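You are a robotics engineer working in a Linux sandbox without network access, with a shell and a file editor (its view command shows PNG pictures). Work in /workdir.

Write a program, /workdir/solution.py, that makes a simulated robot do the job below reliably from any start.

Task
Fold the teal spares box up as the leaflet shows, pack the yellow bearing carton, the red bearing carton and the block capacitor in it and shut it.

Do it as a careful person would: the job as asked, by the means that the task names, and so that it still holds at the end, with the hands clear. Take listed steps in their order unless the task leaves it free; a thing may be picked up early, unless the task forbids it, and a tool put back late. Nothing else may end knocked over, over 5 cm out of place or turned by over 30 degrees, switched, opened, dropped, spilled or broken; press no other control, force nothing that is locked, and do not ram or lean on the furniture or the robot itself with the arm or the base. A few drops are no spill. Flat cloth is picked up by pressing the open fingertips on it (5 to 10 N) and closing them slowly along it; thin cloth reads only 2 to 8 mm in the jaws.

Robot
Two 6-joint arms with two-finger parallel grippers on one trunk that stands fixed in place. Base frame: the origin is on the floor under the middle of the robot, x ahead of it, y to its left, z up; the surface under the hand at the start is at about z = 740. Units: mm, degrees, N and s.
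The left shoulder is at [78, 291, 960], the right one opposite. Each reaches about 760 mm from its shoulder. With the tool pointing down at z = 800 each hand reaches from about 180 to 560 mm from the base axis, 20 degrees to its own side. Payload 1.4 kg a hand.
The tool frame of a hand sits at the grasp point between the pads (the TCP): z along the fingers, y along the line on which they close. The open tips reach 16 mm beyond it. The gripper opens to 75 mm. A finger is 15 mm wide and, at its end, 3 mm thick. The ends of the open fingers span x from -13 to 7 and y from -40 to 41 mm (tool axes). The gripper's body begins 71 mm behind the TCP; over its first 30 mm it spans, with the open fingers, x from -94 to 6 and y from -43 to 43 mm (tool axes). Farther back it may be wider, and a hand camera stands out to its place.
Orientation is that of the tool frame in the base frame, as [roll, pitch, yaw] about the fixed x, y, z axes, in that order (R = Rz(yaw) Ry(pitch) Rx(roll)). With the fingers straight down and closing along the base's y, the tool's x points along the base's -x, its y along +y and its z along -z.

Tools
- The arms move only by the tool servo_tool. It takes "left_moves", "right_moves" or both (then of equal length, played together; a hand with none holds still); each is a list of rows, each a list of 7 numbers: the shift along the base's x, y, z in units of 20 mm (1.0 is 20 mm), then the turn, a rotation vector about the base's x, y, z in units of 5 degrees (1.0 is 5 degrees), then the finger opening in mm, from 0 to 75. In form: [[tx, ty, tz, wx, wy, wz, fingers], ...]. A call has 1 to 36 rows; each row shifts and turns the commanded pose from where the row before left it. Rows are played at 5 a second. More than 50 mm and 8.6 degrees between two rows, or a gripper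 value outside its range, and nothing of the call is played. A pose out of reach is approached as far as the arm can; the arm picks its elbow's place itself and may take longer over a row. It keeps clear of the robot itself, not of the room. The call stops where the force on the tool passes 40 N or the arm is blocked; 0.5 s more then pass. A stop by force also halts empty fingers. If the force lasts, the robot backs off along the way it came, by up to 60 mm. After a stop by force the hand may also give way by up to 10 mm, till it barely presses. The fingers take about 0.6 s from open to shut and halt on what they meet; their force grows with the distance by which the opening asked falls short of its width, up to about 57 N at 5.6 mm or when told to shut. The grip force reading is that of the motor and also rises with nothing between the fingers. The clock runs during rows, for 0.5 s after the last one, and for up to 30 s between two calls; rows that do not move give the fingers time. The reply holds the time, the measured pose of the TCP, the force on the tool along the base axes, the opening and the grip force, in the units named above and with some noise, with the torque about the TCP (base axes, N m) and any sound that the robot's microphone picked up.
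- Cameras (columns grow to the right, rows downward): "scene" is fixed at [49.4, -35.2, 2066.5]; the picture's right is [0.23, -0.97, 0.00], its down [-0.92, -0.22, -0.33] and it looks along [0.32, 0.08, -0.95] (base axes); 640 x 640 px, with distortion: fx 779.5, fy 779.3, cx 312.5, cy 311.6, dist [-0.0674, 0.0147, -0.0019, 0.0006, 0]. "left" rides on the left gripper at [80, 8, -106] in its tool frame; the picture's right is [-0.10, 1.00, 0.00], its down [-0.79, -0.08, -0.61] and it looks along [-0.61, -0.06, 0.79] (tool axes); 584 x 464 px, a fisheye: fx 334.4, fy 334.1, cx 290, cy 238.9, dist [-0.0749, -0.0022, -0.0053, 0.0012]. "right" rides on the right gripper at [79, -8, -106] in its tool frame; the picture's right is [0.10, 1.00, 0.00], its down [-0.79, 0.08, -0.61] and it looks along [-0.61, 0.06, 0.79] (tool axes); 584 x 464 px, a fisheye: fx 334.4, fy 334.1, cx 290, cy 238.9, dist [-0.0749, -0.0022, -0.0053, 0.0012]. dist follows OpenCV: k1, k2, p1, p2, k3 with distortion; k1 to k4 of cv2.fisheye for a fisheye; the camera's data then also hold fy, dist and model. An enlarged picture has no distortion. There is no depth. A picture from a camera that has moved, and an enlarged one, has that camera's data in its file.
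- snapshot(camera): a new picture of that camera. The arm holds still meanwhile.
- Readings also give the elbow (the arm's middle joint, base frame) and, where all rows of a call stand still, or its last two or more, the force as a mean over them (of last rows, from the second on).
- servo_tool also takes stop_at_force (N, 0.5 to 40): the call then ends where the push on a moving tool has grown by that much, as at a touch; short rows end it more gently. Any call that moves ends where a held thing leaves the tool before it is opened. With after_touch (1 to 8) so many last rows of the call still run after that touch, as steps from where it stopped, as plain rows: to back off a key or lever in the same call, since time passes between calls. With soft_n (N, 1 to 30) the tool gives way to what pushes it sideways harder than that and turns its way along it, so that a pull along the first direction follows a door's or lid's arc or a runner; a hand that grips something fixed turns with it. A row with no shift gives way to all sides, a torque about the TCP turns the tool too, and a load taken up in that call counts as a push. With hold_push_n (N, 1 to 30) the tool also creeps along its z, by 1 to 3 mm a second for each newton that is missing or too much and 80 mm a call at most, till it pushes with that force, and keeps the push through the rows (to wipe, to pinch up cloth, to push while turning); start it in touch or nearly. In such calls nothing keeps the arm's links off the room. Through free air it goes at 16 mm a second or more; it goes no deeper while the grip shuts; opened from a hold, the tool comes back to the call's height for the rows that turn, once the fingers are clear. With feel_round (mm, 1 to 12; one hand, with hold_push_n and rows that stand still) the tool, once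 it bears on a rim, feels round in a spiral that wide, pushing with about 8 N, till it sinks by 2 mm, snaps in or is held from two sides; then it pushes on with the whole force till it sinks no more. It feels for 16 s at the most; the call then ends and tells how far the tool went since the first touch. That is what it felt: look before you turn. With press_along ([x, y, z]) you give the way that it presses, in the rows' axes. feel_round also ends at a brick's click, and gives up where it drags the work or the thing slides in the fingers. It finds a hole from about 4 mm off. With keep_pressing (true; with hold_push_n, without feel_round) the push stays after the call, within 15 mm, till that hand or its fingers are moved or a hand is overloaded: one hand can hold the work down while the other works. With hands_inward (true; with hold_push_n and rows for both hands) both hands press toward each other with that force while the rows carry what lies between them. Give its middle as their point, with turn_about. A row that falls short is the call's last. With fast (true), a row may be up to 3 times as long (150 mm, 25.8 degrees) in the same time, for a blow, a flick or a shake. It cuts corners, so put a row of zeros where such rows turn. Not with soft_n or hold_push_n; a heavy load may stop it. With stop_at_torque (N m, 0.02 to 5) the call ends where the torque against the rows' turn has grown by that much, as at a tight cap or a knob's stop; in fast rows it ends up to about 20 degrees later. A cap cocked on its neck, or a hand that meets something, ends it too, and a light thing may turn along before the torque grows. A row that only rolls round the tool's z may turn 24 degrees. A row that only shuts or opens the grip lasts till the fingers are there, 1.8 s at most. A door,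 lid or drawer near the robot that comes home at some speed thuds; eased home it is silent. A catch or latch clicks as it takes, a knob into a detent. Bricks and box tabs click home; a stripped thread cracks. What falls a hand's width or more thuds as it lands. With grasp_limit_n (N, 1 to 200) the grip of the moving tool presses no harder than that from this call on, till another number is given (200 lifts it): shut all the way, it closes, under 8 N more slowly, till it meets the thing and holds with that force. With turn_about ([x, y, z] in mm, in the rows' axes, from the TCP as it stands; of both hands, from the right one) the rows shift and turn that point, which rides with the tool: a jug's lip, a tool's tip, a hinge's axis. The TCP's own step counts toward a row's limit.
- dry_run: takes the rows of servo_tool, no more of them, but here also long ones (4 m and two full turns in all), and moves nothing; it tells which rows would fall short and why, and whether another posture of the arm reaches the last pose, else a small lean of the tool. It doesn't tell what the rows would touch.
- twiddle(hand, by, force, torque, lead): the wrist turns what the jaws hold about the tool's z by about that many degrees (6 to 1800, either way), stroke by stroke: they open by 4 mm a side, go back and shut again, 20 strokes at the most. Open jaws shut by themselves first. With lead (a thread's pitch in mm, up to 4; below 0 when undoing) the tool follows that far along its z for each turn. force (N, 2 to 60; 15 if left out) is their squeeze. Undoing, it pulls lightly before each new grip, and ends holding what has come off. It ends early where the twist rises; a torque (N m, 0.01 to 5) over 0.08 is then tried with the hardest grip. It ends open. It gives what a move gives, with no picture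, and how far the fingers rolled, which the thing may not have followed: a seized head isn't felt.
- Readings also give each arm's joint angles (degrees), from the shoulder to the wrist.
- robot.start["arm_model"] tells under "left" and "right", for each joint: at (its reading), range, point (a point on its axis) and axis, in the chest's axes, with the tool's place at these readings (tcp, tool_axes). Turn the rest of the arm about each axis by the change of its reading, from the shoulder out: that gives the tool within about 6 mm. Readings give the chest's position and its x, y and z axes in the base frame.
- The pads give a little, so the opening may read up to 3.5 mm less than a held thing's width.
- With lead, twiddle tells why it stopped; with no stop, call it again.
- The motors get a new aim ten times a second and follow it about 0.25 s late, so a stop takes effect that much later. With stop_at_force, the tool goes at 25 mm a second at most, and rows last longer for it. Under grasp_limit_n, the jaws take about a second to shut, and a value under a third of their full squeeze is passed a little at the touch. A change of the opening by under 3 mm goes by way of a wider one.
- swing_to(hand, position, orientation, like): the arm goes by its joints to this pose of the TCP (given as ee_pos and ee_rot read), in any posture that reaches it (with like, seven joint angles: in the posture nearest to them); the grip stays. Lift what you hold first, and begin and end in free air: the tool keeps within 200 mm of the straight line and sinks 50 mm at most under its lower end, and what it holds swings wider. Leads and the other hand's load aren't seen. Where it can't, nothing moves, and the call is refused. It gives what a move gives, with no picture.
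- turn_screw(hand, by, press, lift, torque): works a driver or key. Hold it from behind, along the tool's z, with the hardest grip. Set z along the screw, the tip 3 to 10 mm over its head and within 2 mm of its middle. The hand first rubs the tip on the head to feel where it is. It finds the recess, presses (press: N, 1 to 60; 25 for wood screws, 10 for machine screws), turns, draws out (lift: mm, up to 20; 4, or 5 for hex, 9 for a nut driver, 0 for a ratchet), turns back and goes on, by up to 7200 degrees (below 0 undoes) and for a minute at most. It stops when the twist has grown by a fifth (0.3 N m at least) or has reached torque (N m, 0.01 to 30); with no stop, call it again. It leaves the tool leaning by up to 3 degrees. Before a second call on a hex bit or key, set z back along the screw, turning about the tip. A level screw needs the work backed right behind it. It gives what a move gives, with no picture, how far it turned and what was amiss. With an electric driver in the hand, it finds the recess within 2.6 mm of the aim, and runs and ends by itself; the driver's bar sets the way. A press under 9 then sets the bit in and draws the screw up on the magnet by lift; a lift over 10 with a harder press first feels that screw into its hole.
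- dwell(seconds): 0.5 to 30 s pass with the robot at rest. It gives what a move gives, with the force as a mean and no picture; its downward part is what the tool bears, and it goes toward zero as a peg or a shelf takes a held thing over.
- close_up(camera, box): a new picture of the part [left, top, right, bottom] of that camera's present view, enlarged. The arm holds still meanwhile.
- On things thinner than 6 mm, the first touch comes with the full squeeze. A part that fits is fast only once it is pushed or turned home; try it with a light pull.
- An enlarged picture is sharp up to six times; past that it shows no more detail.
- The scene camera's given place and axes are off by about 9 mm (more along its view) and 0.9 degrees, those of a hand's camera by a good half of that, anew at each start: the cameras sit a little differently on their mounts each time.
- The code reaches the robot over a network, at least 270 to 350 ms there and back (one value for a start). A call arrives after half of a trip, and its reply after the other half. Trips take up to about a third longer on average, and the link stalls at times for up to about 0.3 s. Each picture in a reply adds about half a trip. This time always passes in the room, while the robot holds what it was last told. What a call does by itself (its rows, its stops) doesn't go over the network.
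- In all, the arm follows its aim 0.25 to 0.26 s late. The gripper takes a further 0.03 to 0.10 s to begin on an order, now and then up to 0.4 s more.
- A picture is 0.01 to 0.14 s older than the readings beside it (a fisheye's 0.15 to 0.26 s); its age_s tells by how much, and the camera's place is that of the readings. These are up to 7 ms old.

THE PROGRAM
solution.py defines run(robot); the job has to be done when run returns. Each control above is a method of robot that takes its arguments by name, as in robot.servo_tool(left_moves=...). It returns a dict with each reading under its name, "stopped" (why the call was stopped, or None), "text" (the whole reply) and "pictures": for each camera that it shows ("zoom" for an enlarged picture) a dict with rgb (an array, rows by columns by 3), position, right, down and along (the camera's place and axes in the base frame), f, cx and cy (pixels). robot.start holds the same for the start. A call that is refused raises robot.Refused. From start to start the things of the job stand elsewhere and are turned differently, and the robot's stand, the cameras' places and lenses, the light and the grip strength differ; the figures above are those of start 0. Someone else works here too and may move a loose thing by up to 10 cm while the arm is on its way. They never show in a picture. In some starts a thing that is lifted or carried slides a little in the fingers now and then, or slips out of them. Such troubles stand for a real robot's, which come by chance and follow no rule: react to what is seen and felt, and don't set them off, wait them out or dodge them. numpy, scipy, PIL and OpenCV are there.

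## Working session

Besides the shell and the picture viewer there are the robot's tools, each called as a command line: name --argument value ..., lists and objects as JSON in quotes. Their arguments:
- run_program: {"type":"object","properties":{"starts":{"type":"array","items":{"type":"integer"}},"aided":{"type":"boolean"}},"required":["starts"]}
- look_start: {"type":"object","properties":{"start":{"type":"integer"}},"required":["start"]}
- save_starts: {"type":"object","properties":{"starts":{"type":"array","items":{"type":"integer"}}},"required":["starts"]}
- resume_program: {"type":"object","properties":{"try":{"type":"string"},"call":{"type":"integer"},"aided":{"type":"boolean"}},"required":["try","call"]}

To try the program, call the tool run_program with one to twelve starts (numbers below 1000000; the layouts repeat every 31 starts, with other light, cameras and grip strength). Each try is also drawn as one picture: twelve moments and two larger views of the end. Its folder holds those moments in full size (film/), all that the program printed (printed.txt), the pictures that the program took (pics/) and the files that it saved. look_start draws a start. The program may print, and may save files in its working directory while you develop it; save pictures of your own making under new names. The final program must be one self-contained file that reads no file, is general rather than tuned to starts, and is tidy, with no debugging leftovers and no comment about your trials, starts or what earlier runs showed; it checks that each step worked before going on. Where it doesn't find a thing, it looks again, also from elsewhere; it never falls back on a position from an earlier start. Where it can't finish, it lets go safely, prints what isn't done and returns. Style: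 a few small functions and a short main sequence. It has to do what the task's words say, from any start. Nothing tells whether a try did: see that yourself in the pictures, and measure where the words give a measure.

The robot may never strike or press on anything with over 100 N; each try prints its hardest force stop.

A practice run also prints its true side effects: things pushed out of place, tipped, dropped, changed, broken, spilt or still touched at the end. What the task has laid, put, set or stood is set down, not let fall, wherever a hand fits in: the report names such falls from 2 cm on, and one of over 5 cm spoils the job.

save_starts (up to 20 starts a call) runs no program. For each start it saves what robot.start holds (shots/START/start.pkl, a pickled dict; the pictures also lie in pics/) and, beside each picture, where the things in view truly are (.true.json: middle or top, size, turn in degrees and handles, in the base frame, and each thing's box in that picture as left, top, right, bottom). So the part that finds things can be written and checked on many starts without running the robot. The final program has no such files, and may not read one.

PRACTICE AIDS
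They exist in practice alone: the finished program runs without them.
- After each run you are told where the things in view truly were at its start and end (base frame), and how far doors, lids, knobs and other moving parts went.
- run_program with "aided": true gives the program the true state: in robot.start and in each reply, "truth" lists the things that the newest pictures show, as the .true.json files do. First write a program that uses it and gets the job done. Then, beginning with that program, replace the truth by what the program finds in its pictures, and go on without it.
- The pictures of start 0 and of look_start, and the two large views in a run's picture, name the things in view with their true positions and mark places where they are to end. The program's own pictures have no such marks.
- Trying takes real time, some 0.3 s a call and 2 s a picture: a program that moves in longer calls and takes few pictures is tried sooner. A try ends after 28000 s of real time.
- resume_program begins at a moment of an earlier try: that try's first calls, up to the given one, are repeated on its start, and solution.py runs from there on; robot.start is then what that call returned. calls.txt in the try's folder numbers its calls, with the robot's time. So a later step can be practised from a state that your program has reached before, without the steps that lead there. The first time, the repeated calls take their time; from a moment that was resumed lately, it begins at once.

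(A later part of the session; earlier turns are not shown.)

```bash
cd /workdir; cat src/a_base.py; cat spy.py; cat dev_full.py
```

```text
"""Fold the teal spares box, pack two cartons and a capacitor in it and shut it.

Lengths are in mm, angles in degrees, forces in N. A pose is a 4 x 4 matrix; that of a
hand has its origin between the ends of the fingers. The box frame lies on the table
under the middle of the floor panel, with x toward the lid.
"""
from collections import namedtuple
from contextlib import contextmanager, suppress
from itertools import product

import cv2
import numpy as np
from scipy.ndimage import map_coordinates
from scipy.optimize import least_squares
from scipy.spatial.transform import Rotation

TABLE = 740.0
CARD = 2.7
OPEN = 75.0
UP = np.array([0.0, 0.0, 1.0])
HANDS = ("left", "right")


class Trouble(Exception):
    """An attempt did not work."""


class Stuck(Exception):
    """All attempts at a step have failed."""


# ---------------------------------------------------------------- poses

def heading(angle):
    return np.array([np.cos(np.radians(angle)), np.sin(np.radians(angle)), 0.0])


def wrap(angle):
    return (angle + 180.0) % 360.0 - 180.0


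def shift(vector):
    pose = np.eye(4)
    pose[:3, 3] = vector
    return pose


def turn(vector, about=(0.0, 0.0, 0.0)):
    """The pose that turns by a rotation vector about a point."""
    pose = np.eye(4)
    pose[:3, :3] = cv2.Rodrigues(np.radians(np.asarray(vector, float)))[0]
    pose[:3, 3] = about - pose[:3, :3] @ about
    return pose


def turn_between(first, second):
    return Rotation.from_matrix(second[:3, :3] @ first[:3, :3].T).as_rotvec(degrees=True)


def blend(first, second, share):
    pose = turn(share * turn_between(first, second)) @ first
    pose[:3, 3] = first[:3, 3] + share * (second[:3, 3] - first[:3, 3])
    return pose


def carry(pose, points):
    return np.asarray(points, float) @ pose[:3, :3].T + pose[:3, 3]


def on_table(place):
    """The pose of a frame that lies on the table at (x, y, heading)."""
    return shift([place[0], place[1], TABLE]) @ turn(UP * place[2])


def aim(point, camera, pitch=0.0, lean=0.0, toward=0.0):
    """A hand that points down at a point, with its camera on the side of a heading.

    Its top is tipped to the camera's side by pitch, then to the heading toward by lean.
    """
    upright = turn(UP * camera) @ np.diag([1.0, -1.0, -1.0, 1.0])
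    return shift(point) @ turn(heading(toward + 90) * lean) @ turn(heading(camera + 90) * pitch) @ upright


# ---------------------------------------------------------------- arms

SHOULDERS = {"left": np.array([60.0, 300.0, 960.0]), "right": np.array([60.0, -300.0, 960.0])}
JOINT_AXES = np.eye(3)[[2, 1, 1, 1, 0, 2]]
LINKS = np.array([[20, 0, 0], [0, 0, 264], [0, 0, 252.2], [0, 0, 74], [0, 0, 0], [43.8, 0, 182.5]])
JOINT_RANGE = np.array([[-110, 110], [-85, 115], [20, 155], [-73, 100], [-85, 85], [-117, 117]])
STIFFNESS = np.radians([80e3, 80e3, 80e3, 12e3, 12e3, 12e3])  # N mm per degree
FRICTION = np.array([0.12, 0.35, 0.28, 0.34, 0.24, 0.18])  # how far a moving joint trails its command
FLEX = 0.065  # the share of a joint's give that its reading misses
TCP = shift([0, 0, -16])
# Balls (link, x, y, z, radius) that cover the forearm, the wrist, the hand and its camera.
BALLS = np.array([[3, 0, 0, -180, 34], [3, 0, 0, -110, 30], [3, 0, 0, -40, 36], [3, 10, 0, 14, 46], [4, 0, 0, -9, 32],
                  [4, -68, 0, -3, 35], [6, -44, 0, -170, 31], [6, -44, 0, -125, 31], [6, -13, 0, -57, 20], [6, 0, 0, -10, 11],
                  [6, -89, 60, -87, 8], [6, -89, -60, -87, 8], [6, -80, 0, -95, 18], [6, -10, 42, -95, 10],
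                  [6, -10, -42, -95, 10], [6, 38, 0, -135, 8], [6, 87, 0, -133, 15]])

# A way point of a hand: its pose, its opening, and the force and torque (N mm) that it exerts.
Way = namedtuple("Way", "pose width push", defaults=[np.zeros(6)])


def chain(hand, joints):
    """The poses of the shoulder and of the six links, the last being the hand; joints may be an array of postures."""
    poses = [np.broadcast_to(shift(SHOULDERS[hand]), (*joints.shape[:-1], 4, 4))]
    for axis, link, angles in zip(JOINT_AXES, LINKS, np.moveaxis(np.radians(joints), -1, 0)):
        skew = np.pad(np.cross(np.eye(3), axis), (0, 1))
        turned = np.eye(4) + np.multiply.outer(np.sin(angles), skew) + np.multiply.outer(1 - np.cos(angles), skew @ skew)
        poses.append(poses[-1] @ turned @ shift(link))
    return np.stack(poses, -3)


def solve(hand, pose, bent=0):
    """The joint angles for a pose of the hand, or an array of poses; the elbow stays bent by so much."""
    axes = pose[..., :3, :3]
    wrist = pose[..., :3, 3] - axes @ LINKS[5] - SHOULDERS[hand]
    swing = np.arctan2(wrist[..., 1], wrist[..., 0])
    outward = np.stack([np.cos(swing), np.sin(swing), 0 * swing], -1)
    fingers = axes[..., 2]
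    pitch = np.arctan2(-(fingers * outward).sum(-1), -fingers[..., 2])
    tilt = -np.arcsin((fingers * np.cross(UP, outward)).sum(-1))
    unrolled = UP * np.sin(pitch)[..., None] - outward * np.cos(pitch)[..., None]
    roll = np.arctan2(-(unrolled * axes[..., 1]).sum(-1), (unrolled * axes[..., 0]).sum(-1))
    upper, fore, link = LINKS[1:4, 2]
    out = np.hypot(wrist[..., 0], wrist[..., 1]) - LINKS[0, 0] + link * np.sin(pitch)
    high = wrist[..., 2] + link * np.cos(pitch)
    elbow = np.arccos(np.clip((out ** 2 + high ** 2 - upper ** 2 - fore ** 2) / (2 * upper * fore), -1, heading(bent)[0]))
    lift = np.arctan2(out, high) - np.arctan2(fore * np.sin(elbow), upper + fore * np.cos(elbow))
    return np.degrees(np.stack([swing, lift, elbow, np.pi + pitch - lift - elbow, tilt, roll], -1))


def joint_margins(hand, poses):
    """By how many degrees the tightest joint stays within its range at each pose, and less where the arm is too short."""
    joints = solve(hand, np.asarray(poses))
    short = np.linalg.norm((chain(hand, joints)[..., 6, :, :] - poses)[..., :3, 3], axis=-1)
    return np.minimum(joints - JOINT_RANGE[:, 0], JOINT_RANGE[:, 1] - joints).min(-1) - short / 2


def balls(hand, joints):
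    poses = np.take(chain(hand, joints), BALLS[:, 0], -3)
    return np.einsum("...kij,kj->...ki", poses[..., :3, :3], BALLS[:, 1:4]) + poses[..., :3, 3]


def clearance(left, right):
    """How far the arms are apart in each pair of postures."""
    apart = np.linalg.norm(balls("left", left)[..., None, :] - balls("right", right)[..., None, :, :], axis=-1)
    return (apart - BALLS[:, 4:] - BALLS[:, 4]).min((-2, -1))


def give(hand, joints, push):
    """By how much the soft joints give way when the hand pushes."""
    poses = chain(hand, joints)
    axes = np.einsum("...kij,kj->...ki", poses[..., :6, :3, :3], JOINT_AXES)
    levers = np.cross(axes, poses[..., 6:, :3, 3] - poses[..., :6, :3, 3])
    return np.einsum("...kj,...j->...k", np.concatenate([levers, axes], -1), push) / STIFFNESS


class Arm:
    """One soft arm: what it reads, what it was told and how both differ from the truth."""

    def __init__(self, name, start):
        self.name = name
        self.offsets = np.zeros(6)
        self.slack = np.zeros(6)
        self.read(start)
        self.lens = np.linalg.inv(self.read_pose) @ camera_pose(start["pictures"][name])
        self.mount = np.eye(4)
        self.restart()

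    def read(self, reply):
        angles = Rotation.from_euler("xyz", reply[self.name + "_ee_rot"], degrees=True)
        tcp = shift(reply[self.name + "_ee_pos"]) @ turn(angles.as_rotvec(degrees=True))
        self.read_pose = tcp @ np.linalg.inv(TCP)
        self.joints = solve(self.name, self.read_pose)
        self.width = np.clip(reply[self.name + "_width"], 0, OPEN)

    def restart(self):
        """After a stop the robot commands about the pose that it measured."""
        self.command = self.read_pose @ TCP
        self.wanted, self.flex = self.joints, 0.0
        self.way = Way(self.pose, self.width)
        self.adrift = True

    @property
    def pose(self):
        return chain(self.name, self.joints + self.offsets - self.flex)[6]

    def rows(self, way):
        """The rows that take the hand to a way point and make it push with its force."""
        joints = solve(self.name, way.pose, 17)
        wanted = joints - self.offsets
        self.slack = np.clip(self.slack + (wanted - self.wanted) / 0.3, -1, 1)
        deflection = give(self.name, joints, way.push)
        deep = chain(self.name, joints + deflection)[6] @ TCP
        excess = max(np.linalg.norm((deep - way.pose @ TCP)[:3, 3]) / 108, np.linalg.norm(turn_between(way.pose, deep)) / 18, 1)
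        command = chain(self.name, wanted + FRICTION * self.slack + deflection / excess)[6] @ TCP
        step = np.r_[(command - self.command)[:3, 3] / 20, turn_between(self.command, command) / 5]
        count = int(max(np.linalg.norm(step[:3]) / 2.45, np.linalg.norm(step[3:]) / 1.7)) + 1
        self.command, self.wanted, self.way, self.flex = command, wanted, way, FLEX * deflection / excess
        return [[*map(float, step / count), float(way.width)]] * count


def steps_between(first, second, step):
    """How many rows it takes between two way points, at step mm a row and with a gentle change of force."""
    return int(max(np.linalg.norm((second.pose - first.pose)[:3, 3]) / step,
                   np.linalg.norm(turn_between(first.pose, second.pose)) / 7,
                   np.linalg.norm((second.push - first.push)[:3]) / 5) - 1e-6) + 1


def between(first, second, count):
    return [Way(blend(first.pose, second.pose, share), second.width, first.push + share * (second.push - first.push))
            for share in np.arange(1, count + 1) / count]


def line(first, second, step):
    return between(first, second, steps_between(first, second, step))


# ---------------------------------------------------------------- cameras

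def camera_pose(picture):
    pose = shift(picture["position"])
    axes = np.stack([picture["right"], picture["down"], picture["along"]], 1)
    pose[:3, :3] = Rotation.from_matrix(axes).as_matrix()
    return pose


def project(picture, eye, points):
    """The pixels of points, for a camera at the pose eye."""
    x, y, z = np.moveaxis((points - eye[:3, 3]) @ eye[:3, :3], -1, 0)
    if picture.get("model") == "fisheye":
        radius = np.hypot(x, y) + 1e-9
        angle = np.minimum(np.arctan2(radius, z), 1.3)
        gain = angle * np.polyval([*picture["dist"][::-1], 1], angle ** 2) / radius
    else:
        k1, k2 = picture.get("dist", (0, 0))[:2]
        gain = np.polyval([k2, k1, 1], (x ** 2 + y ** 2) / z ** 2) / z
    return np.stack([picture["cx"] + picture["f"] * gain * x,
                     picture["cy"] + picture.get("fy", picture["f"]) * gain * y], -1)


def sample(image, pixels):
    return map_coordinates(image, [pixels[..., 1], pixels[..., 0]], order=1, cval=0.0)


def tealness(rgb):
    """Well above 0 on the card, below 0 on the table and on cut edges, near 0 on the grey robot."""
    rgb = rgb.astype("f4")
    return (rgb[..., 1] + rgb[..., 2] - 2 * rgb[..., 0]) / (rgb.sum(-1) + 30)


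FINGER_ENDS = np.array([[5.3, -38.9, -0.3], [5.3, 38.9, -0.3]])


def find_finger_end(picture, near):
    """The pixel of the tip of a grey finger that is seen against the card, or None."""
    size, scale = 180, picture["f"] / 668
    to_picture = np.array([[scale, 0, near[0] - scale * size / 2], [0, scale, near[1] - scale * size / 2]])
    patch = cv2.warpAffine(cv2.GaussianBlur(picture["rgb"].astype("f4"), (0, 0), 0.7), to_picture, (size, size),
                           flags=cv2.INTER_CUBIC | cv2.WARP_INVERSE_MAP, borderMode=cv2.BORDER_REPLICATE)
    grey = (np.ptp(patch, axis=-1) < 0.2 * (patch.max(-1) + 15)).astype("u1")
    labels = cv2.connectedComponents(cv2.morphologyEx(grey, cv2.MORPH_OPEN, np.ones((3, 3), "u1")))[1]
    if not labels[-1].any():
        return None
    finger = labels == np.bincount(labels[-1][labels[-1] > 0]).argmax()
    row = np.argmax(finger.any(1))
    column = int(np.nonzero(finger[row])[0].mean())
    if not (14 <= row <= size - 25 and 14 < column < size - 14) or finger[row + 12].sum() > 30:
        return None
    behind = np.median(patch[row - 12:row - 7, column - 6:column + 7], (0, 1))
    own = np.median(patch[row + 8:row + 14][finger[row + 8:row + 14]], 0)
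    hue = behind - behind.mean()
    share = (patch[row - 8:row + 12, column - 12:column + 13] - own) @ hue / (hue @ (behind - own))
    tip = cv2.resize(share, None, fx=4, fy=4, interpolation=cv2.INTER_CUBIC) < 0.5
    top = np.argmax(tip.sum(1) >= 24)
    if tip[top].sum() < 24:
        return None
    return to_picture @ [column - 12.375 + np.nonzero(tip[top:top + 24])[1].mean() / 4, row - 8.5 + top / 4, 1]


def fit_mount(picture, lens, ends):
    """How a hand's camera is off its given place, from the pixels at which it sees the ends of the open fingers."""
    def mount(error):
        return shift(error[:3]) @ turn(error[3:], lens[:3, 3])

    def misfit(error):
        pixels = project(picture, mount(error) @ lens, FINGER_ENDS) - ends
        return np.r_[pixels.ravel() * 1000 / picture["f"], error[:3] / 5, error[3:] / 0.4]

    return mount(least_squares(misfit, np.zeros(6)).x)
"""dev harness: logs, checkpoints"""
import sys,os,re,pickle,time,copy; sys.path.insert(0,'/workdir')
import numpy as np
from core import *
import core
np.set_printoptions(precision=1,suppress=True,linewidth=220)
def start_no(): return int(re.search(r'start(\d+)',os.getcwd()).group(1))
def short(n): return ''.join(w[0] for w in n.split()) if ' ' in n else n
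def f(a,p=1): return '['+' '.join(f'{x:.{p}f}' for x in a)+']'
class Spy:
    def __init__(s,robot,n=0):
        s.r=robot; s.variant=0; s.leaf=[]; s.start=robot.start; s.n=n; s.out=open('out.txt','w'); s.last=robot.start; s.looks=[]; s.moves=[]; s.truth={}; s.t=0; s.cell=None; s.Refused=robot.Refused; s.note(robot.start)
    def __getattr__(s,k):
        fn=getattr(s.r,k)
        def call(**kw):
            r=fn(**kw); s.n+=1; s.last=r; s.t=r.get('time',s.t)
            s.note(r)
            return r
        return call
    def note(s,r):
        for t in r.get('truth',[]): s.truth[t['name']+str(t.get('size',[''])[0] if 'carton' in t['name'] else '')]=t
        t=s.truth.get('box leaflet')
        if t and (not s.leaf or s.leaf[-1][1:]!=(*t['centre'][:2],t['yaw'])): s.leaf.append((s.n,*t['centre'][:2],t['yaw']))
    def item(s,name):
        t=[t for t in s.truth.values() if t.get('size',[0])[0]==ITEMS[name].size[0]]
        return f(np.r_[t[0]['centre'],t[0]['yaw']%180,t[0]['tilt']],0) if t else '-'
    def ang(s):
        o=''
        for t in s.last.get('truth',[]):
            if t['name']=='teal spares box': o=f"box({t['centre'][0]:.0f},{t['centre'][1]:.0f},{t['centre'][2]-741:.0f},{wrap(t['yaw']+90):.0f},t{t['tilt']}) "+o
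            if 'now' in t and abs(t['now'])>1.5: o+=f"{short(t['name'][16:])}={t['now']:.0f} "
        return o
    def say(s,*a): print(f'{s.n} {s.t:.0f}s',*[f(x) if isinstance(x,np.ndarray) else f'{x:.1f}' if isinstance(x,float) else x for x in a],file=s.out,flush=True)
    def played(s,cell,routes,done):
        o=''; B=np.linalg.inv(cell.box.frame)
        for h in routes:
            a=cell.arms[h]; p=(B@a.pose)[:3,3]; o+=f" {h[0]}{f(p,0)}"+(f" e{f(p-(B@a.way.pose)[:3,3],0)}" if done else '')+f" w{a.width:.0f}"+(f" F{f(B[:3,:3]@a.way.push[:3],0)}" if a.way.push.any() else '')
            if done: s.moves.append((s.n,h,a.joints,a.wanted,a.slack.copy(),0,a.way.push,a.adrift,s.last[h+'_ft_force']))
        snd=[l for l in s.last['text'].splitlines() if re.search('sound|click|thud|short|heard|snap|micro',l,re.I)]
        s.say('  .'+o,s.ang(),(s.last['stopped'] or '')[:150],' '.join(snd)[:200])
    def looking(s,cell,hand,view):
        a=cell.arms[hand]; s.looks.append(dict(n=s.n,hand=hand,state=cell.box.state.copy(),cover=cell.box.cover.copy(),mount=a.mount,lens=a.lens,truth=copy.deepcopy(s.truth),likely=list(cell.box.guesses),pic={k:(cv2.imencode('.png',v)[1] if k=='rgb' else v) for k,v in view.picture.items()}))
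    def looked(s,cell,hand):
        b=cell.box; s.looks[-1]['after']=b.state.copy(); s.say('look',hand[0],b.last[0],b.last[1],str(b.last[2]).replace(',',''),f(b.shape[:3]),'off',f(cell.arms[hand].offsets),' '.join(f'{short(n)}={b.angle(n):.0f}' for n in NAMES[1:] if abs(b.angle(n))>2))
    def film(s,r=190,p=(0,0,20)):
        sc=s.scene; q=carry(s.cell.box.frame,p); c=project(sc,camera_pose(sc),q); k=r*sc['f']/np.linalg.norm(q-sc['position'])
        s.close_up(camera='scene',box=[int(x) for x in np.clip([c[0]-k,c[1]-k,c[0]+k,c[1]+k],0,639)]); s.say('film')
    def check(s,name):
        c=s.cell; r=c.robot; c.robot=None; pickle.dump((s.n,c,s.scene),open(f'ck_{name}.pkl','wb')); c.robot=r; s.say('=====',name); s.dump()
    def dump(s): pickle.dump((s.looks,s.moves),open('log.pkl','wb'))
def begin(robot,ck=None):
    s=Spy(robot)
    if ck:
        s.n,cell,s.scene=pickle.load(open(ck,'rb')); cell.robot=s; cell.__dict__.setdefault('items',{}); cell.__dict__.setdefault('clicks',0); cell.__dict__.setdefault('carrier',None); cell.__dict__.setdefault('fallen',set()); cell.items={k:np.r_[v,0][:4] for k,v in cell.items.items()}; b=cell.box; b.shape=b.state[12:]
        for i,a in enumerate(cell.arms.values()): a.offsets=b.state[6*i:6*i+6]
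    else: cell=Cell(s); s.scene={k:v for k,v in robot.start['pictures']['scene'].items() if k!='rgb'}
    s.cell=cell
    return s,cell
def steps(s,seq,after=None,tries=1):
    import traceback
    names=[n for n,_ in seq]; bad=0
    for n,fn in seq[names.index(after)+1 if after else 0:]:
        try: fn()
        except Trouble as e:
            s.say('TROUBLE',e); bad+=1
            try: s.film(); withdraw(s.cell)
            except Trouble as e: s.say('TROUBLE2',e); break
            if bad>tries: break
        except Exception: s.say('EXC',traceback.format_exc()[-700:]); break
        s.check(n)
    s.dump()
def job(s,after=None,until=None,extra=()):
    """run core.STEPS with checkpoints"""
    import traceback
    seq=[(n.replace(' ','_').split('_bearing')[0],fn,n) for _,fn,n in STEPS]; names=[q[0] for q in seq]
    for key,fn,n in seq[names.index(after)+1 if after else 0:names.index(until)+1 if until else None]:
        s.cell.box.guesses+=likely_angles(n)
        try: fn(s.cell,n)
        except (Trouble,Stuck) as e: s.say('GAVE UP',key,e); break
        except Exception: s.say('EXC',traceback.format_exc()[-900:]); break
        s.check(key)
    else: s.say('ALL DONE')
    if not until:
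        s.say('leaflet',*s.leaf)
        with recovering(s.cell): withdraw(s.cell); s.cell.travel(**HOMES)
    s.dump()
import sys; sys.path.insert(0,'/workdir')
from spy import *
def run(robot):
    s,c=begin(robot); s.variant=start_no()%2; job(s)
```

```bash
cd /workdir; cat src/b_box.py
```

```text
# ---------------------------------------------------------------- the box

# A panel hangs on its parent by a crease through the point hinge and lies toward the heading out.
Panel = namedtuple("Panel", "parent hinge out outline")


def both_halves(half):
    return half + [(x, -y) for x, y in half[::-1]]


def blank_panels():
    panels = {
        "floor": Panel(None, (0, 0), 0, both_halves([(71.5, 76.5), (-71.5, 76.5)])),
        "front wall": Panel("floor", (-71.5, 0), 180, both_halves([(-71.5, 77.8), (-119.6, 77.8)])),
        "wall top": Panel("front wall", (-119.6, 0), 180, both_halves([(-119.6, 73.6), (-126.5, 73.6)])),
        "inner wall": Panel("wall top", (-126.5, 0), 180, both_halves(
            [(-126.5, 73.5), (-173, 70.7), (-173, 61), (-175.7, 59), (-175.7, 25), (-173, 23)])),
        "back wall": Panel("floor", (71.5, 0), 0, both_halves([(119.7, 77.8), (71.5, 77.8)])),
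        "lid": Panel("back wall", (119.7, 0), 0, both_halves([(252.7, 72), (119.7, 72)])),
        "flap": Panel("lid", (252.7, 0), 0, both_halves([(293, 55.5), (252.7, 66.5)]))}
    for side, sign in (("left", 1), ("right", -1)):
        for name, parent, hinge, out, outline in (
                ("side", "floor", (0, 76.5), 90, [(68.2, 76.5), (68.2, 124.5), (-68.2, 124.5), (-68.2, 76.5)]),
                ("front ear", side + " side", (-68.2, 100), 180,
                 [(-68.2, 122.7), (-108, 122.7), (-127.8, 112.3), (-127.8, 79.4), (-68.2, 79.4)]),
                ("back ear", side + " side", (68.2, 100), 0,
                 [(68.2, 79.4), (123.3, 79.4), (123.3, 112.3), (104.5, 122.7), (68.2, 122.7)]),
                ("wing", "lid", (200, 72), 90,
                 [(245, 72), (231, 111.7), (170, 111.7), (146, 98), (133, 87), (127.5, 79), (126, 72)])):
            panels[f"{side} {name}"] = Panel(parent, (hinge[0], sign * hinge[1]), sign * out,
                                             [(x, sign * y) for x, y in outline[::sign]])
    return panels


PANELS = blank_panels()
NAMES = list(PANELS)
STRIP = ("front wall", "wall top", "inner wall")
MAP_CORNER = np.array([-200, -150])


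def panel_map():
    """The number of the panel at each half millimetre of the flat blank."""
    numbers = np.full((600, 1040), -1, np.int32)
    for number, panel in enumerate(PANELS.values()):
        cv2.fillPoly(numbers, [np.rint((np.array(panel.outline) - MAP_CORNER) * 2).astype("i4")], number)
    return numbers


PANEL_MAP = panel_map()


def panel_at(points):
    cells = np.rint(np.clip((points[..., :2] - MAP_CORNER) * 2, 0, [1039, 599])).astype(int)
    return PANEL_MAP[cells[..., 1], cells[..., 0]]


def rim_points():
    """Points along the panels' edges: their panels, places and outward normals, and if the edge is a cut one."""
    rim = []
    for number, panel in enumerate(PANELS.values()):
        corners = np.c_[panel.outline, np.full(len(panel.outline), CARD / 2)]
        for first, second in zip(corners, np.roll(corners, -1, 0)):
            length = np.linalg.norm(second - first)
            along = (second - first) / length
            rim += [(number, first + along * far, np.cross(along, UP)) for far in np.arange(4, length - 3, 5)]
    numbers, points, normals = map(np.array, zip(*rim))
    return numbers, points, normals, panel_at(points + 0.8 * normals) < 0


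RIM_PANELS, RIM_POINTS, RIM_NORMALS, RIM_CUT = rim_points()
OUTLINES = [np.linspace(corners, np.roll(corners, -1, 0), 10, endpoint=False, axis=1).reshape(-1, 3)
            for corners in (np.pad(panel.outline, ((0, 0), (0, 1))) for panel in PANELS.values())]


def panel_poses(shape):
    """The poses that take each panel from the flat blank to its place. A shape is x, y, heading and the creases' angles."""
    poses = {None: on_table(shape[:3])}
    for (name, panel), angle in zip(PANELS.items(), [0, *shape[3:]]):
        poses[name] = poses[panel.parent] @ turn(heading(panel.out - 90) * angle, (*panel.hinge, CARD / 2))
    return np.array([poses[name] for name in NAMES])


def first_hit(poses, origin, points):
    """Where the lines from origin through points first meet the card, as a share of the way to the points."""
    nearest = np.full(points.shape[:-1], np.inf)
    for number, back in enumerate(np.linalg.inv(poses)):
        start = carry(back, origin)
        rays = carry(back, points) - start
        share = (CARD * (start[2] > CARD / 2) - start[2]) / (rays[..., 2] + 1e-9)
        meets = (share > 0) & (panel_at(start + share[..., None] * rays) == number)
        nearest = np.where(meets, np.minimum(nearest, share), nearest)
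    return nearest


def rim_in_space(poses, origin, lift=CARD / 2):
    """The rim points, lifted on to those faces of the card that look toward origin, with the edges' and the faces' normals."""
    poses = poses[RIM_PANELS]
    points = np.einsum("kij,kj->ki", poses[:, :3, :3], RIM_POINTS) + poses[:, :3, 3]
    faces = poses[:, :3, 2]
    points += faces * np.sign(((origin - points) * faces).sum(1))[:, None] * lift
    return points, np.einsum("kij,kj->ki", poses[:, :3, :3], RIM_NORMALS), faces


class View:
    """A picture, made ready for finding the card's edges in it."""

    def __init__(self, picture):
        self.picture = picture
        rgb = picture["rgb"].astype("f4")
        self.teal = tealness(rgb)
        self.level = rgb[..., 1] + rgb[..., 2] - 2 * rgb[..., 0]
        self.lit = (cv2.erode(cv2.dilate(rgb.max(-1), np.ones((5, 5))), np.ones((17, 17))) > 6).astype("f4")
        self.card = (self.teal > 0.2) & (self.lit > 0)
        self.table = np.median(rgb[(self.teal < -0.08) & (self.lit > 0)], 0)
        gaudy = ((rgb.min(-1) < 0.45 * rgb[..., 0]) & (self.teal < 0)).astype("u1")
        cartons = cv2.dilate(cv2.erode(gaudy, np.ones((5, 5))), np.ones((35, 35))) > 0
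        self.bare = (self.teal < -0.1) & (rgb.sum(-1) > 0.4 * self.table.sum()) & ~cartons

    def rim(self, shape, eye):
        """The rim points that should show as an edge: their numbers, pixels and outward directions."""
        poses, origin = panel_poses(shape), eye[:3, 3]
        points, normals, faces = rim_in_space(poses, origin)
        pixels = project(self.picture, eye, points)
        along = project(self.picture, eye, points + np.cross(normals, faces)) - pixels
        across = along[:, ::-1] * [1, -1] / (np.linalg.norm(along, axis=1)[:, None] + 1e-9)
        across *= np.sign(((project(self.picture, eye, points + normals) - pixels) * across).sum(1))[:, None]
        sight = (origin - points) / np.linalg.norm(origin - points, axis=1)[:, None]
        beyond = normals - sight * (normals * sight).sum(1)[:, None]
        beyond /= np.linalg.norm(beyond, axis=1)[:, None]
        free = np.isinf(first_hit(poses, origin, points + 2.5 * beyond))
        striped = RIM_CUT & ((normals * sight).sum(1) > 0.55) & (points[:, 2] > TABLE + 10)
        shown = (free | striped) & (first_hit(poses, origin, points) > 0.98) & (sample(self.lit, pixels) > 0.9)
        return np.nonzero(shown)[0], pixels[shown], across[shown]

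    def edges(self, pixels, across, reach):
        """How far out from each pixel the teal ends, and whether such an end was found."""
        steps = np.arange(-reach - 6, reach + 6.1, 0.5)
        lines = pixels[:, None] + steps[:, None] * across[:, None]
        aside = across[:, None, ::-1] * [2, -2]
        teal, level = (sum(sample(image, lines + k * aside) for k in (-1, 0, 1)) / 3 for image in (self.teal, self.level))
        ends = (teal[:, 6:-18] > 0.18) & (np.minimum(teal[:, 17:-7], teal[:, 22:-2]) < -0.04)
        drop = np.where(ends, level[:, 8:-16] - level[:, 16:-8], 0) / (1 + np.abs(steps[12:-12]) / reach)
        best = drop.argmax(1) + 12
        near = np.take_along_axis(level, best[:, None] + np.arange(-6, 7), 1)
        inside, outside = near[:, :2].mean(1)[:, None], near[:, -2:].mean(1)[:, None]
        filled = np.clip((near - outside) / (inside - outside + 1e-6), 0, 1).sum(1)
        return steps[best] + (filled - 6.5) / 2, drop.max(1, initial=0) > 8

    def drawing(self, shape, eye):
        """Where the picture should show the panels' teal faces, and where their brown cut edges."""
        poses, origin = panel_poses(shape), eye[:3, 3]
        drawn = np.zeros(self.teal.shape, "u1")
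        for pose, outline in zip(poses, OUTLINES):
            for face in (0, CARD):
                cv2.fillPoly(drawn, [np.rint(project(self.picture, eye, carry(pose, outline + face * UP))).astype("i4")], 1)
        points, normals, faces = rim_in_space(poses, origin, 0)
        cut = RIM_CUT & (((origin - points) * normals).sum(1) > 0) & (first_hit(poses, origin, points + normals) > 0.98)
        strips = [points + along * np.cross(normals, faces) + up * faces for along, up in [(3, 1.4), (-3, 1.4), (-3, -1.4), (3, -1.4)]]
        for strip in project(self.picture, eye, np.stack(strips, 1)[cut]):
            cv2.fillConvexPoly(drawn, np.rint(strip).astype("i4"), 2)
        return (drawn == 1).astype("u1"), drawn == 2

    def compare(self, shape, eye):
        """The pixels that are teal as they should be, and those that plainly have the wrong colour."""
        faces, cuts = self.drawing(shape, eye)
        near = cv2.dilate(faces, np.ones((71, 71))) > cv2.dilate(faces, np.ones((5, 5)))
        wrong = (self.card & near & ~cuts) | (self.bare & (cv2.erode(faces, np.ones((5, 5))) > 0))
        return self.card & (faces > 0), wrong | (cuts & (cv2.erode(self.card.astype("u1"), np.ones((7, 7))) > 0))


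TABLE_COLOUR = np.array([1.19, 1.03, 0.78])
CELL = 4.0
GROUND = np.stack(np.meshgrid(np.arange(80, 900, CELL), np.arange(-560, 560, CELL), [TABLE], indexing="ij"), -1)[:, :, 0]


def colour_gains(picture):
    """The gains that take a camera's colour cast off, judged by the table: the warmest large area before the robot."""
    pixels = project(picture, camera_pose(picture), GROUND[30:125, 40:240].reshape(-1, 3))
    rgb = np.stack([sample(colour, pixels) for colour in cv2.split(cv2.blur(picture["rgb"].astype("f4"), (5, 5)))], 1)
    rgb = rgb[rgb.min(1) > 5]
    table = np.median(rgb[np.abs(tealness(rgb) - np.percentile(tealness(rgb), 8)) < 0.05], 0)
    return TABLE_COLOUR * table.mean() / table


def balanced(picture, gains):
    return {**picture, "rgb": np.clip(np.rint(picture["rgb"] * gains), 0, 255).astype("u1")}


def search_box(views, shape, turns):
    """The place (x, y, heading) at which the box best covers the teal in some (view, eye) pairs."""
    votes = 0
    for view, eye in views:
        pixels = project(view.picture, eye, GROUND)
        teal = sample(view.teal, pixels) * sample(view.lit, pixels)
        votes = votes + 1.0 * (teal > 0.2) - 1.0 * (teal < -0.1)
    span = np.arange(-320, 321, CELL)
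    patch = np.stack(np.meshgrid(span, span, [0], indexing="ij"), -1)[:, :, 0] + [shape[0], shape[1], TABLE]
    cover = np.isfinite(first_hit(panel_poses(shape), views[0][1][:3, 3], patch)).astype("f4")
    stamp = 2 * cover - cv2.dilate(cover, np.ones((11, 11)))
    middle = len(span) // 2
    votes = np.pad(np.clip(votes, -1, 1).astype("f4"), middle)
    best = []
    for angle in turns:
        turned = cv2.warpAffine(stamp, cv2.getRotationMatrix2D((middle, middle), float(angle), 1), stamp.shape)
        score, cell = cv2.minMaxLoc(cv2.matchTemplate(votes, turned, cv2.TM_CCORR))[1::2]
        best.append((score, *GROUND[cell[1], cell[0], :2], shape[2] + angle))
    return np.array(max(best)[1:])


def standing(shape):
    """The points of the rim that stand above the table."""
    rim = rim_in_space(panel_poses(shape), UP)[0]
    return rim[rim[:, 2] > TABLE + 14]


def gap(points, point):
    """How far, on the table's plane, a point is from the nearest of some points."""
    return np.linalg.norm(points[:, :2] - point[:2], axis=1).min(initial=999)


def reset(state, cover, index, value, spread):
    state[index] = value
    cover[index, :] = cover[:, index] = 0
    cover[index, index] = np.square(spread)


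def likely_angles(name):
    """The shapes that a panel, with those that are worked along with it, may be left in."""
    if name == "front wall":
        strips = [(0, 0, 0), (3, 3, 14), (15, 8, 20), (35, 10, 22), (25, 52, 62), (50, 30, 30), (52, 52, 62), (89, 85, 94)]
        return [dict(zip(STRIP, angles)) for angles in strips]
    lids = {"back wall": [(0, 0, 62), (14, 3, 62), *product((28, 46, 62), (4, 16), [62])],
            "lid": [(50, 50, 58), (64, 52, 58), (80, 58, 58), (86, 70, 62), (86, 78, 90), (87, 86, 35), (88, 93, 86)]}
    if name in lids:
        return [dict(zip(("back wall", "lid", "flap"), angles)) for angles in lids[name]]
    return [{name: angle} for angle in (0, 14, 32, 50, 68, 86, 102) if name in PANELS]


Fit = namedtuple("Fit", "cost surprise mismatch edges guess state cover")


class Tracker:
    """A Kalman filter for the arms' joint offsets and the box's shape, fed by the hand cameras."""

    def __init__(self, arms):
        self.state = np.zeros(15 + len(NAMES) - 1)
        self.cover = np.diag(np.r_[[2.5] * 12, 30, 30, 5, [0.2] * (len(NAMES) - 1)] ** 2)
        self.shape = self.state[12:]
        self.guesses = []
        for number, arm in enumerate(arms.values()):
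            arm.offsets = self.state[6 * number:6 * number + 6]

    @property
    def place(self):
        return self.shape[:3].copy()

    @property
    def frame(self):
        return on_table(self.shape)

    def angle(self, name):
        return self.shape[2 + NAMES.index(name)]

    def expect_place(self, place, spread=(30, 30, 10)):
        reset(self.state, self.cover, [12, 13, 14], place, spread)

    def expect_angle(self, name, angle, spread=8.0):
        reset(self.state, self.cover, 14 + NAMES.index(name), angle, spread)

    def eye(self, arm, view, state=None):
        """Where the camera truly was when it took a picture."""
        first = 6 * HANDS.index(arm.name)
        offsets = (self.state if state is None else state)[first:first + 6]
        joints = solve(arm.name, camera_pose(view.picture) @ np.linalg.inv(arm.lens))
        return chain(arm.name, joints + offsets)[6] @ arm.mount @ arm.lens

    def fit(self, arm, view, guess, search, moved):
        """Explain a picture's edges from a guess of some angles, perhaps searching for the box and taking it as moved."""
        expected, cover = self.state.copy(), self.cover.copy()
        for name, angle in guess.items():
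            reset(expected, cover, 14 + NAMES.index(name), angle, 8)
        state = expected.copy()
        if search:
            state[12:15] = search_box([(view, self.eye(arm, view))], state[12:], np.arange(-60, 61, 3))
        if moved:
            reset(expected, cover, [12, 13, 14], state[12:15], [30, 30, 10])
        first = 6 * HANDS.index(arm.name)
        drift = np.r_[np.zeros(12), 1.0, 1.0, 0.4, np.where(np.abs(state[15:]) > 3, 1.0, 0.1)]
        drift[first:first + 6] = 0.15
        prior = np.linalg.inv(cover + np.diag(drift ** 2))

        def pixels_at(state, numbers):
            eye = self.eye(arm, view, state)
            return project(view.picture, eye, rim_in_space(panel_poses(state[12:]), eye[:3, 3])[0][numbers])

        for reach in (30,) * search + (20, 10, 5, 3, 3):
            numbers, pixels, across = view.rim(state[12:], self.eye(arm, view, state))
            miss, found = view.edges(pixels, across, reach)
            slopes = np.zeros((len(numbers), len(state)))
            for index in np.nonzero(drift > 0.1)[0]:
                nudged = state + 0.01 * (np.arange(len(state)) == index)
                slopes[:, index] = np.clip(((pixels_at(nudged, numbers) - pixels) * across).sum(1) / 0.01, -30, 30)
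            noise, step = max(reach / 4, 1.0), np.zeros(len(state))
            for _ in range(6):
                weights = found * np.where(RIM_CUT[numbers], 1, 0.1) / (noise ** 2 + (miss - slopes @ step) ** 2)
                information = prior + slopes.T @ (weights[:, None] * slopes)
                step = np.linalg.solve(information, prior @ (expected - state) + slopes.T @ (weights * miss))
            state += step
        right, wrong = np.sum(view.compare(state[12:], self.eye(arm, view, state)), (1, 2))
        surprise = (state - expected) @ prior @ (state - expected) / 2 + 8 * moved
        return Fit(wrong / 40 + surprise + 8 * len(guess) ** 0.5, surprise, wrong / (right + 1), found.sum(), guess, state,
                   np.linalg.inv(information))

    def rivals(self, arm, view, state):
        """The guesses that would best mend what a state leaves unexplained in a picture."""
        eye = self.eye(arm, view, state)
        wrong, gains = view.compare(state[12:], eye)[1], []
        for guess in self.guesses if wrong.sum() > 250 else []:
            shape = [*state[12:15], *(guess.get(name, angle) for name, angle in zip(NAMES[1:], state[15:]))]
            other = view.compare(shape, eye)[1]
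            gains.append(((wrong > other).sum() - 0.3 * (other > wrong).sum(), guess))
        return [guess for gain, guess in sorted(gains, key=lambda pair: -pair[0])[:3] if gain > 120]

    def explain(self, arm, view, *how):
        """Fit a picture as expected, then with other angles for as long as that helps."""
        best = self.fit(arm, view, {}, *how)
        for _ in range(3):
            fits = [self.fit(arm, view, {**best.guess, **guess}, *how) for guess in self.rivals(arm, view, best.state)]
            if all(fit.cost > best.cost - 1 for fit in fits):
                break
            best = min(fits, key=lambda fit: fit.cost)
        return best

    def update(self, arm, view):
        """Take in a picture, going on from whichever explanation of it fits best."""
        fits = []
        for search, moved in ((False, False), (True, False), (True, True)):
            fits.append(self.explain(arm, view, search, moved))
            best = min(fits, key=lambda fit: fit.cost)
            if best.edges > 60 and best.mismatch < 0.03 and best.surprise < 16:
                break
        self.best, self.last = best, (int(best.edges), round(100 * float(best.mismatch), 1), [round(fit.cost) for fit in fits] + list(best.guess.values()))  #dbg
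        if best.edges < 30 or best.mismatch > 0.25:
            raise Trouble("the box does not show as expected")
        self.state[:], self.cover = best.state, best.cover
```

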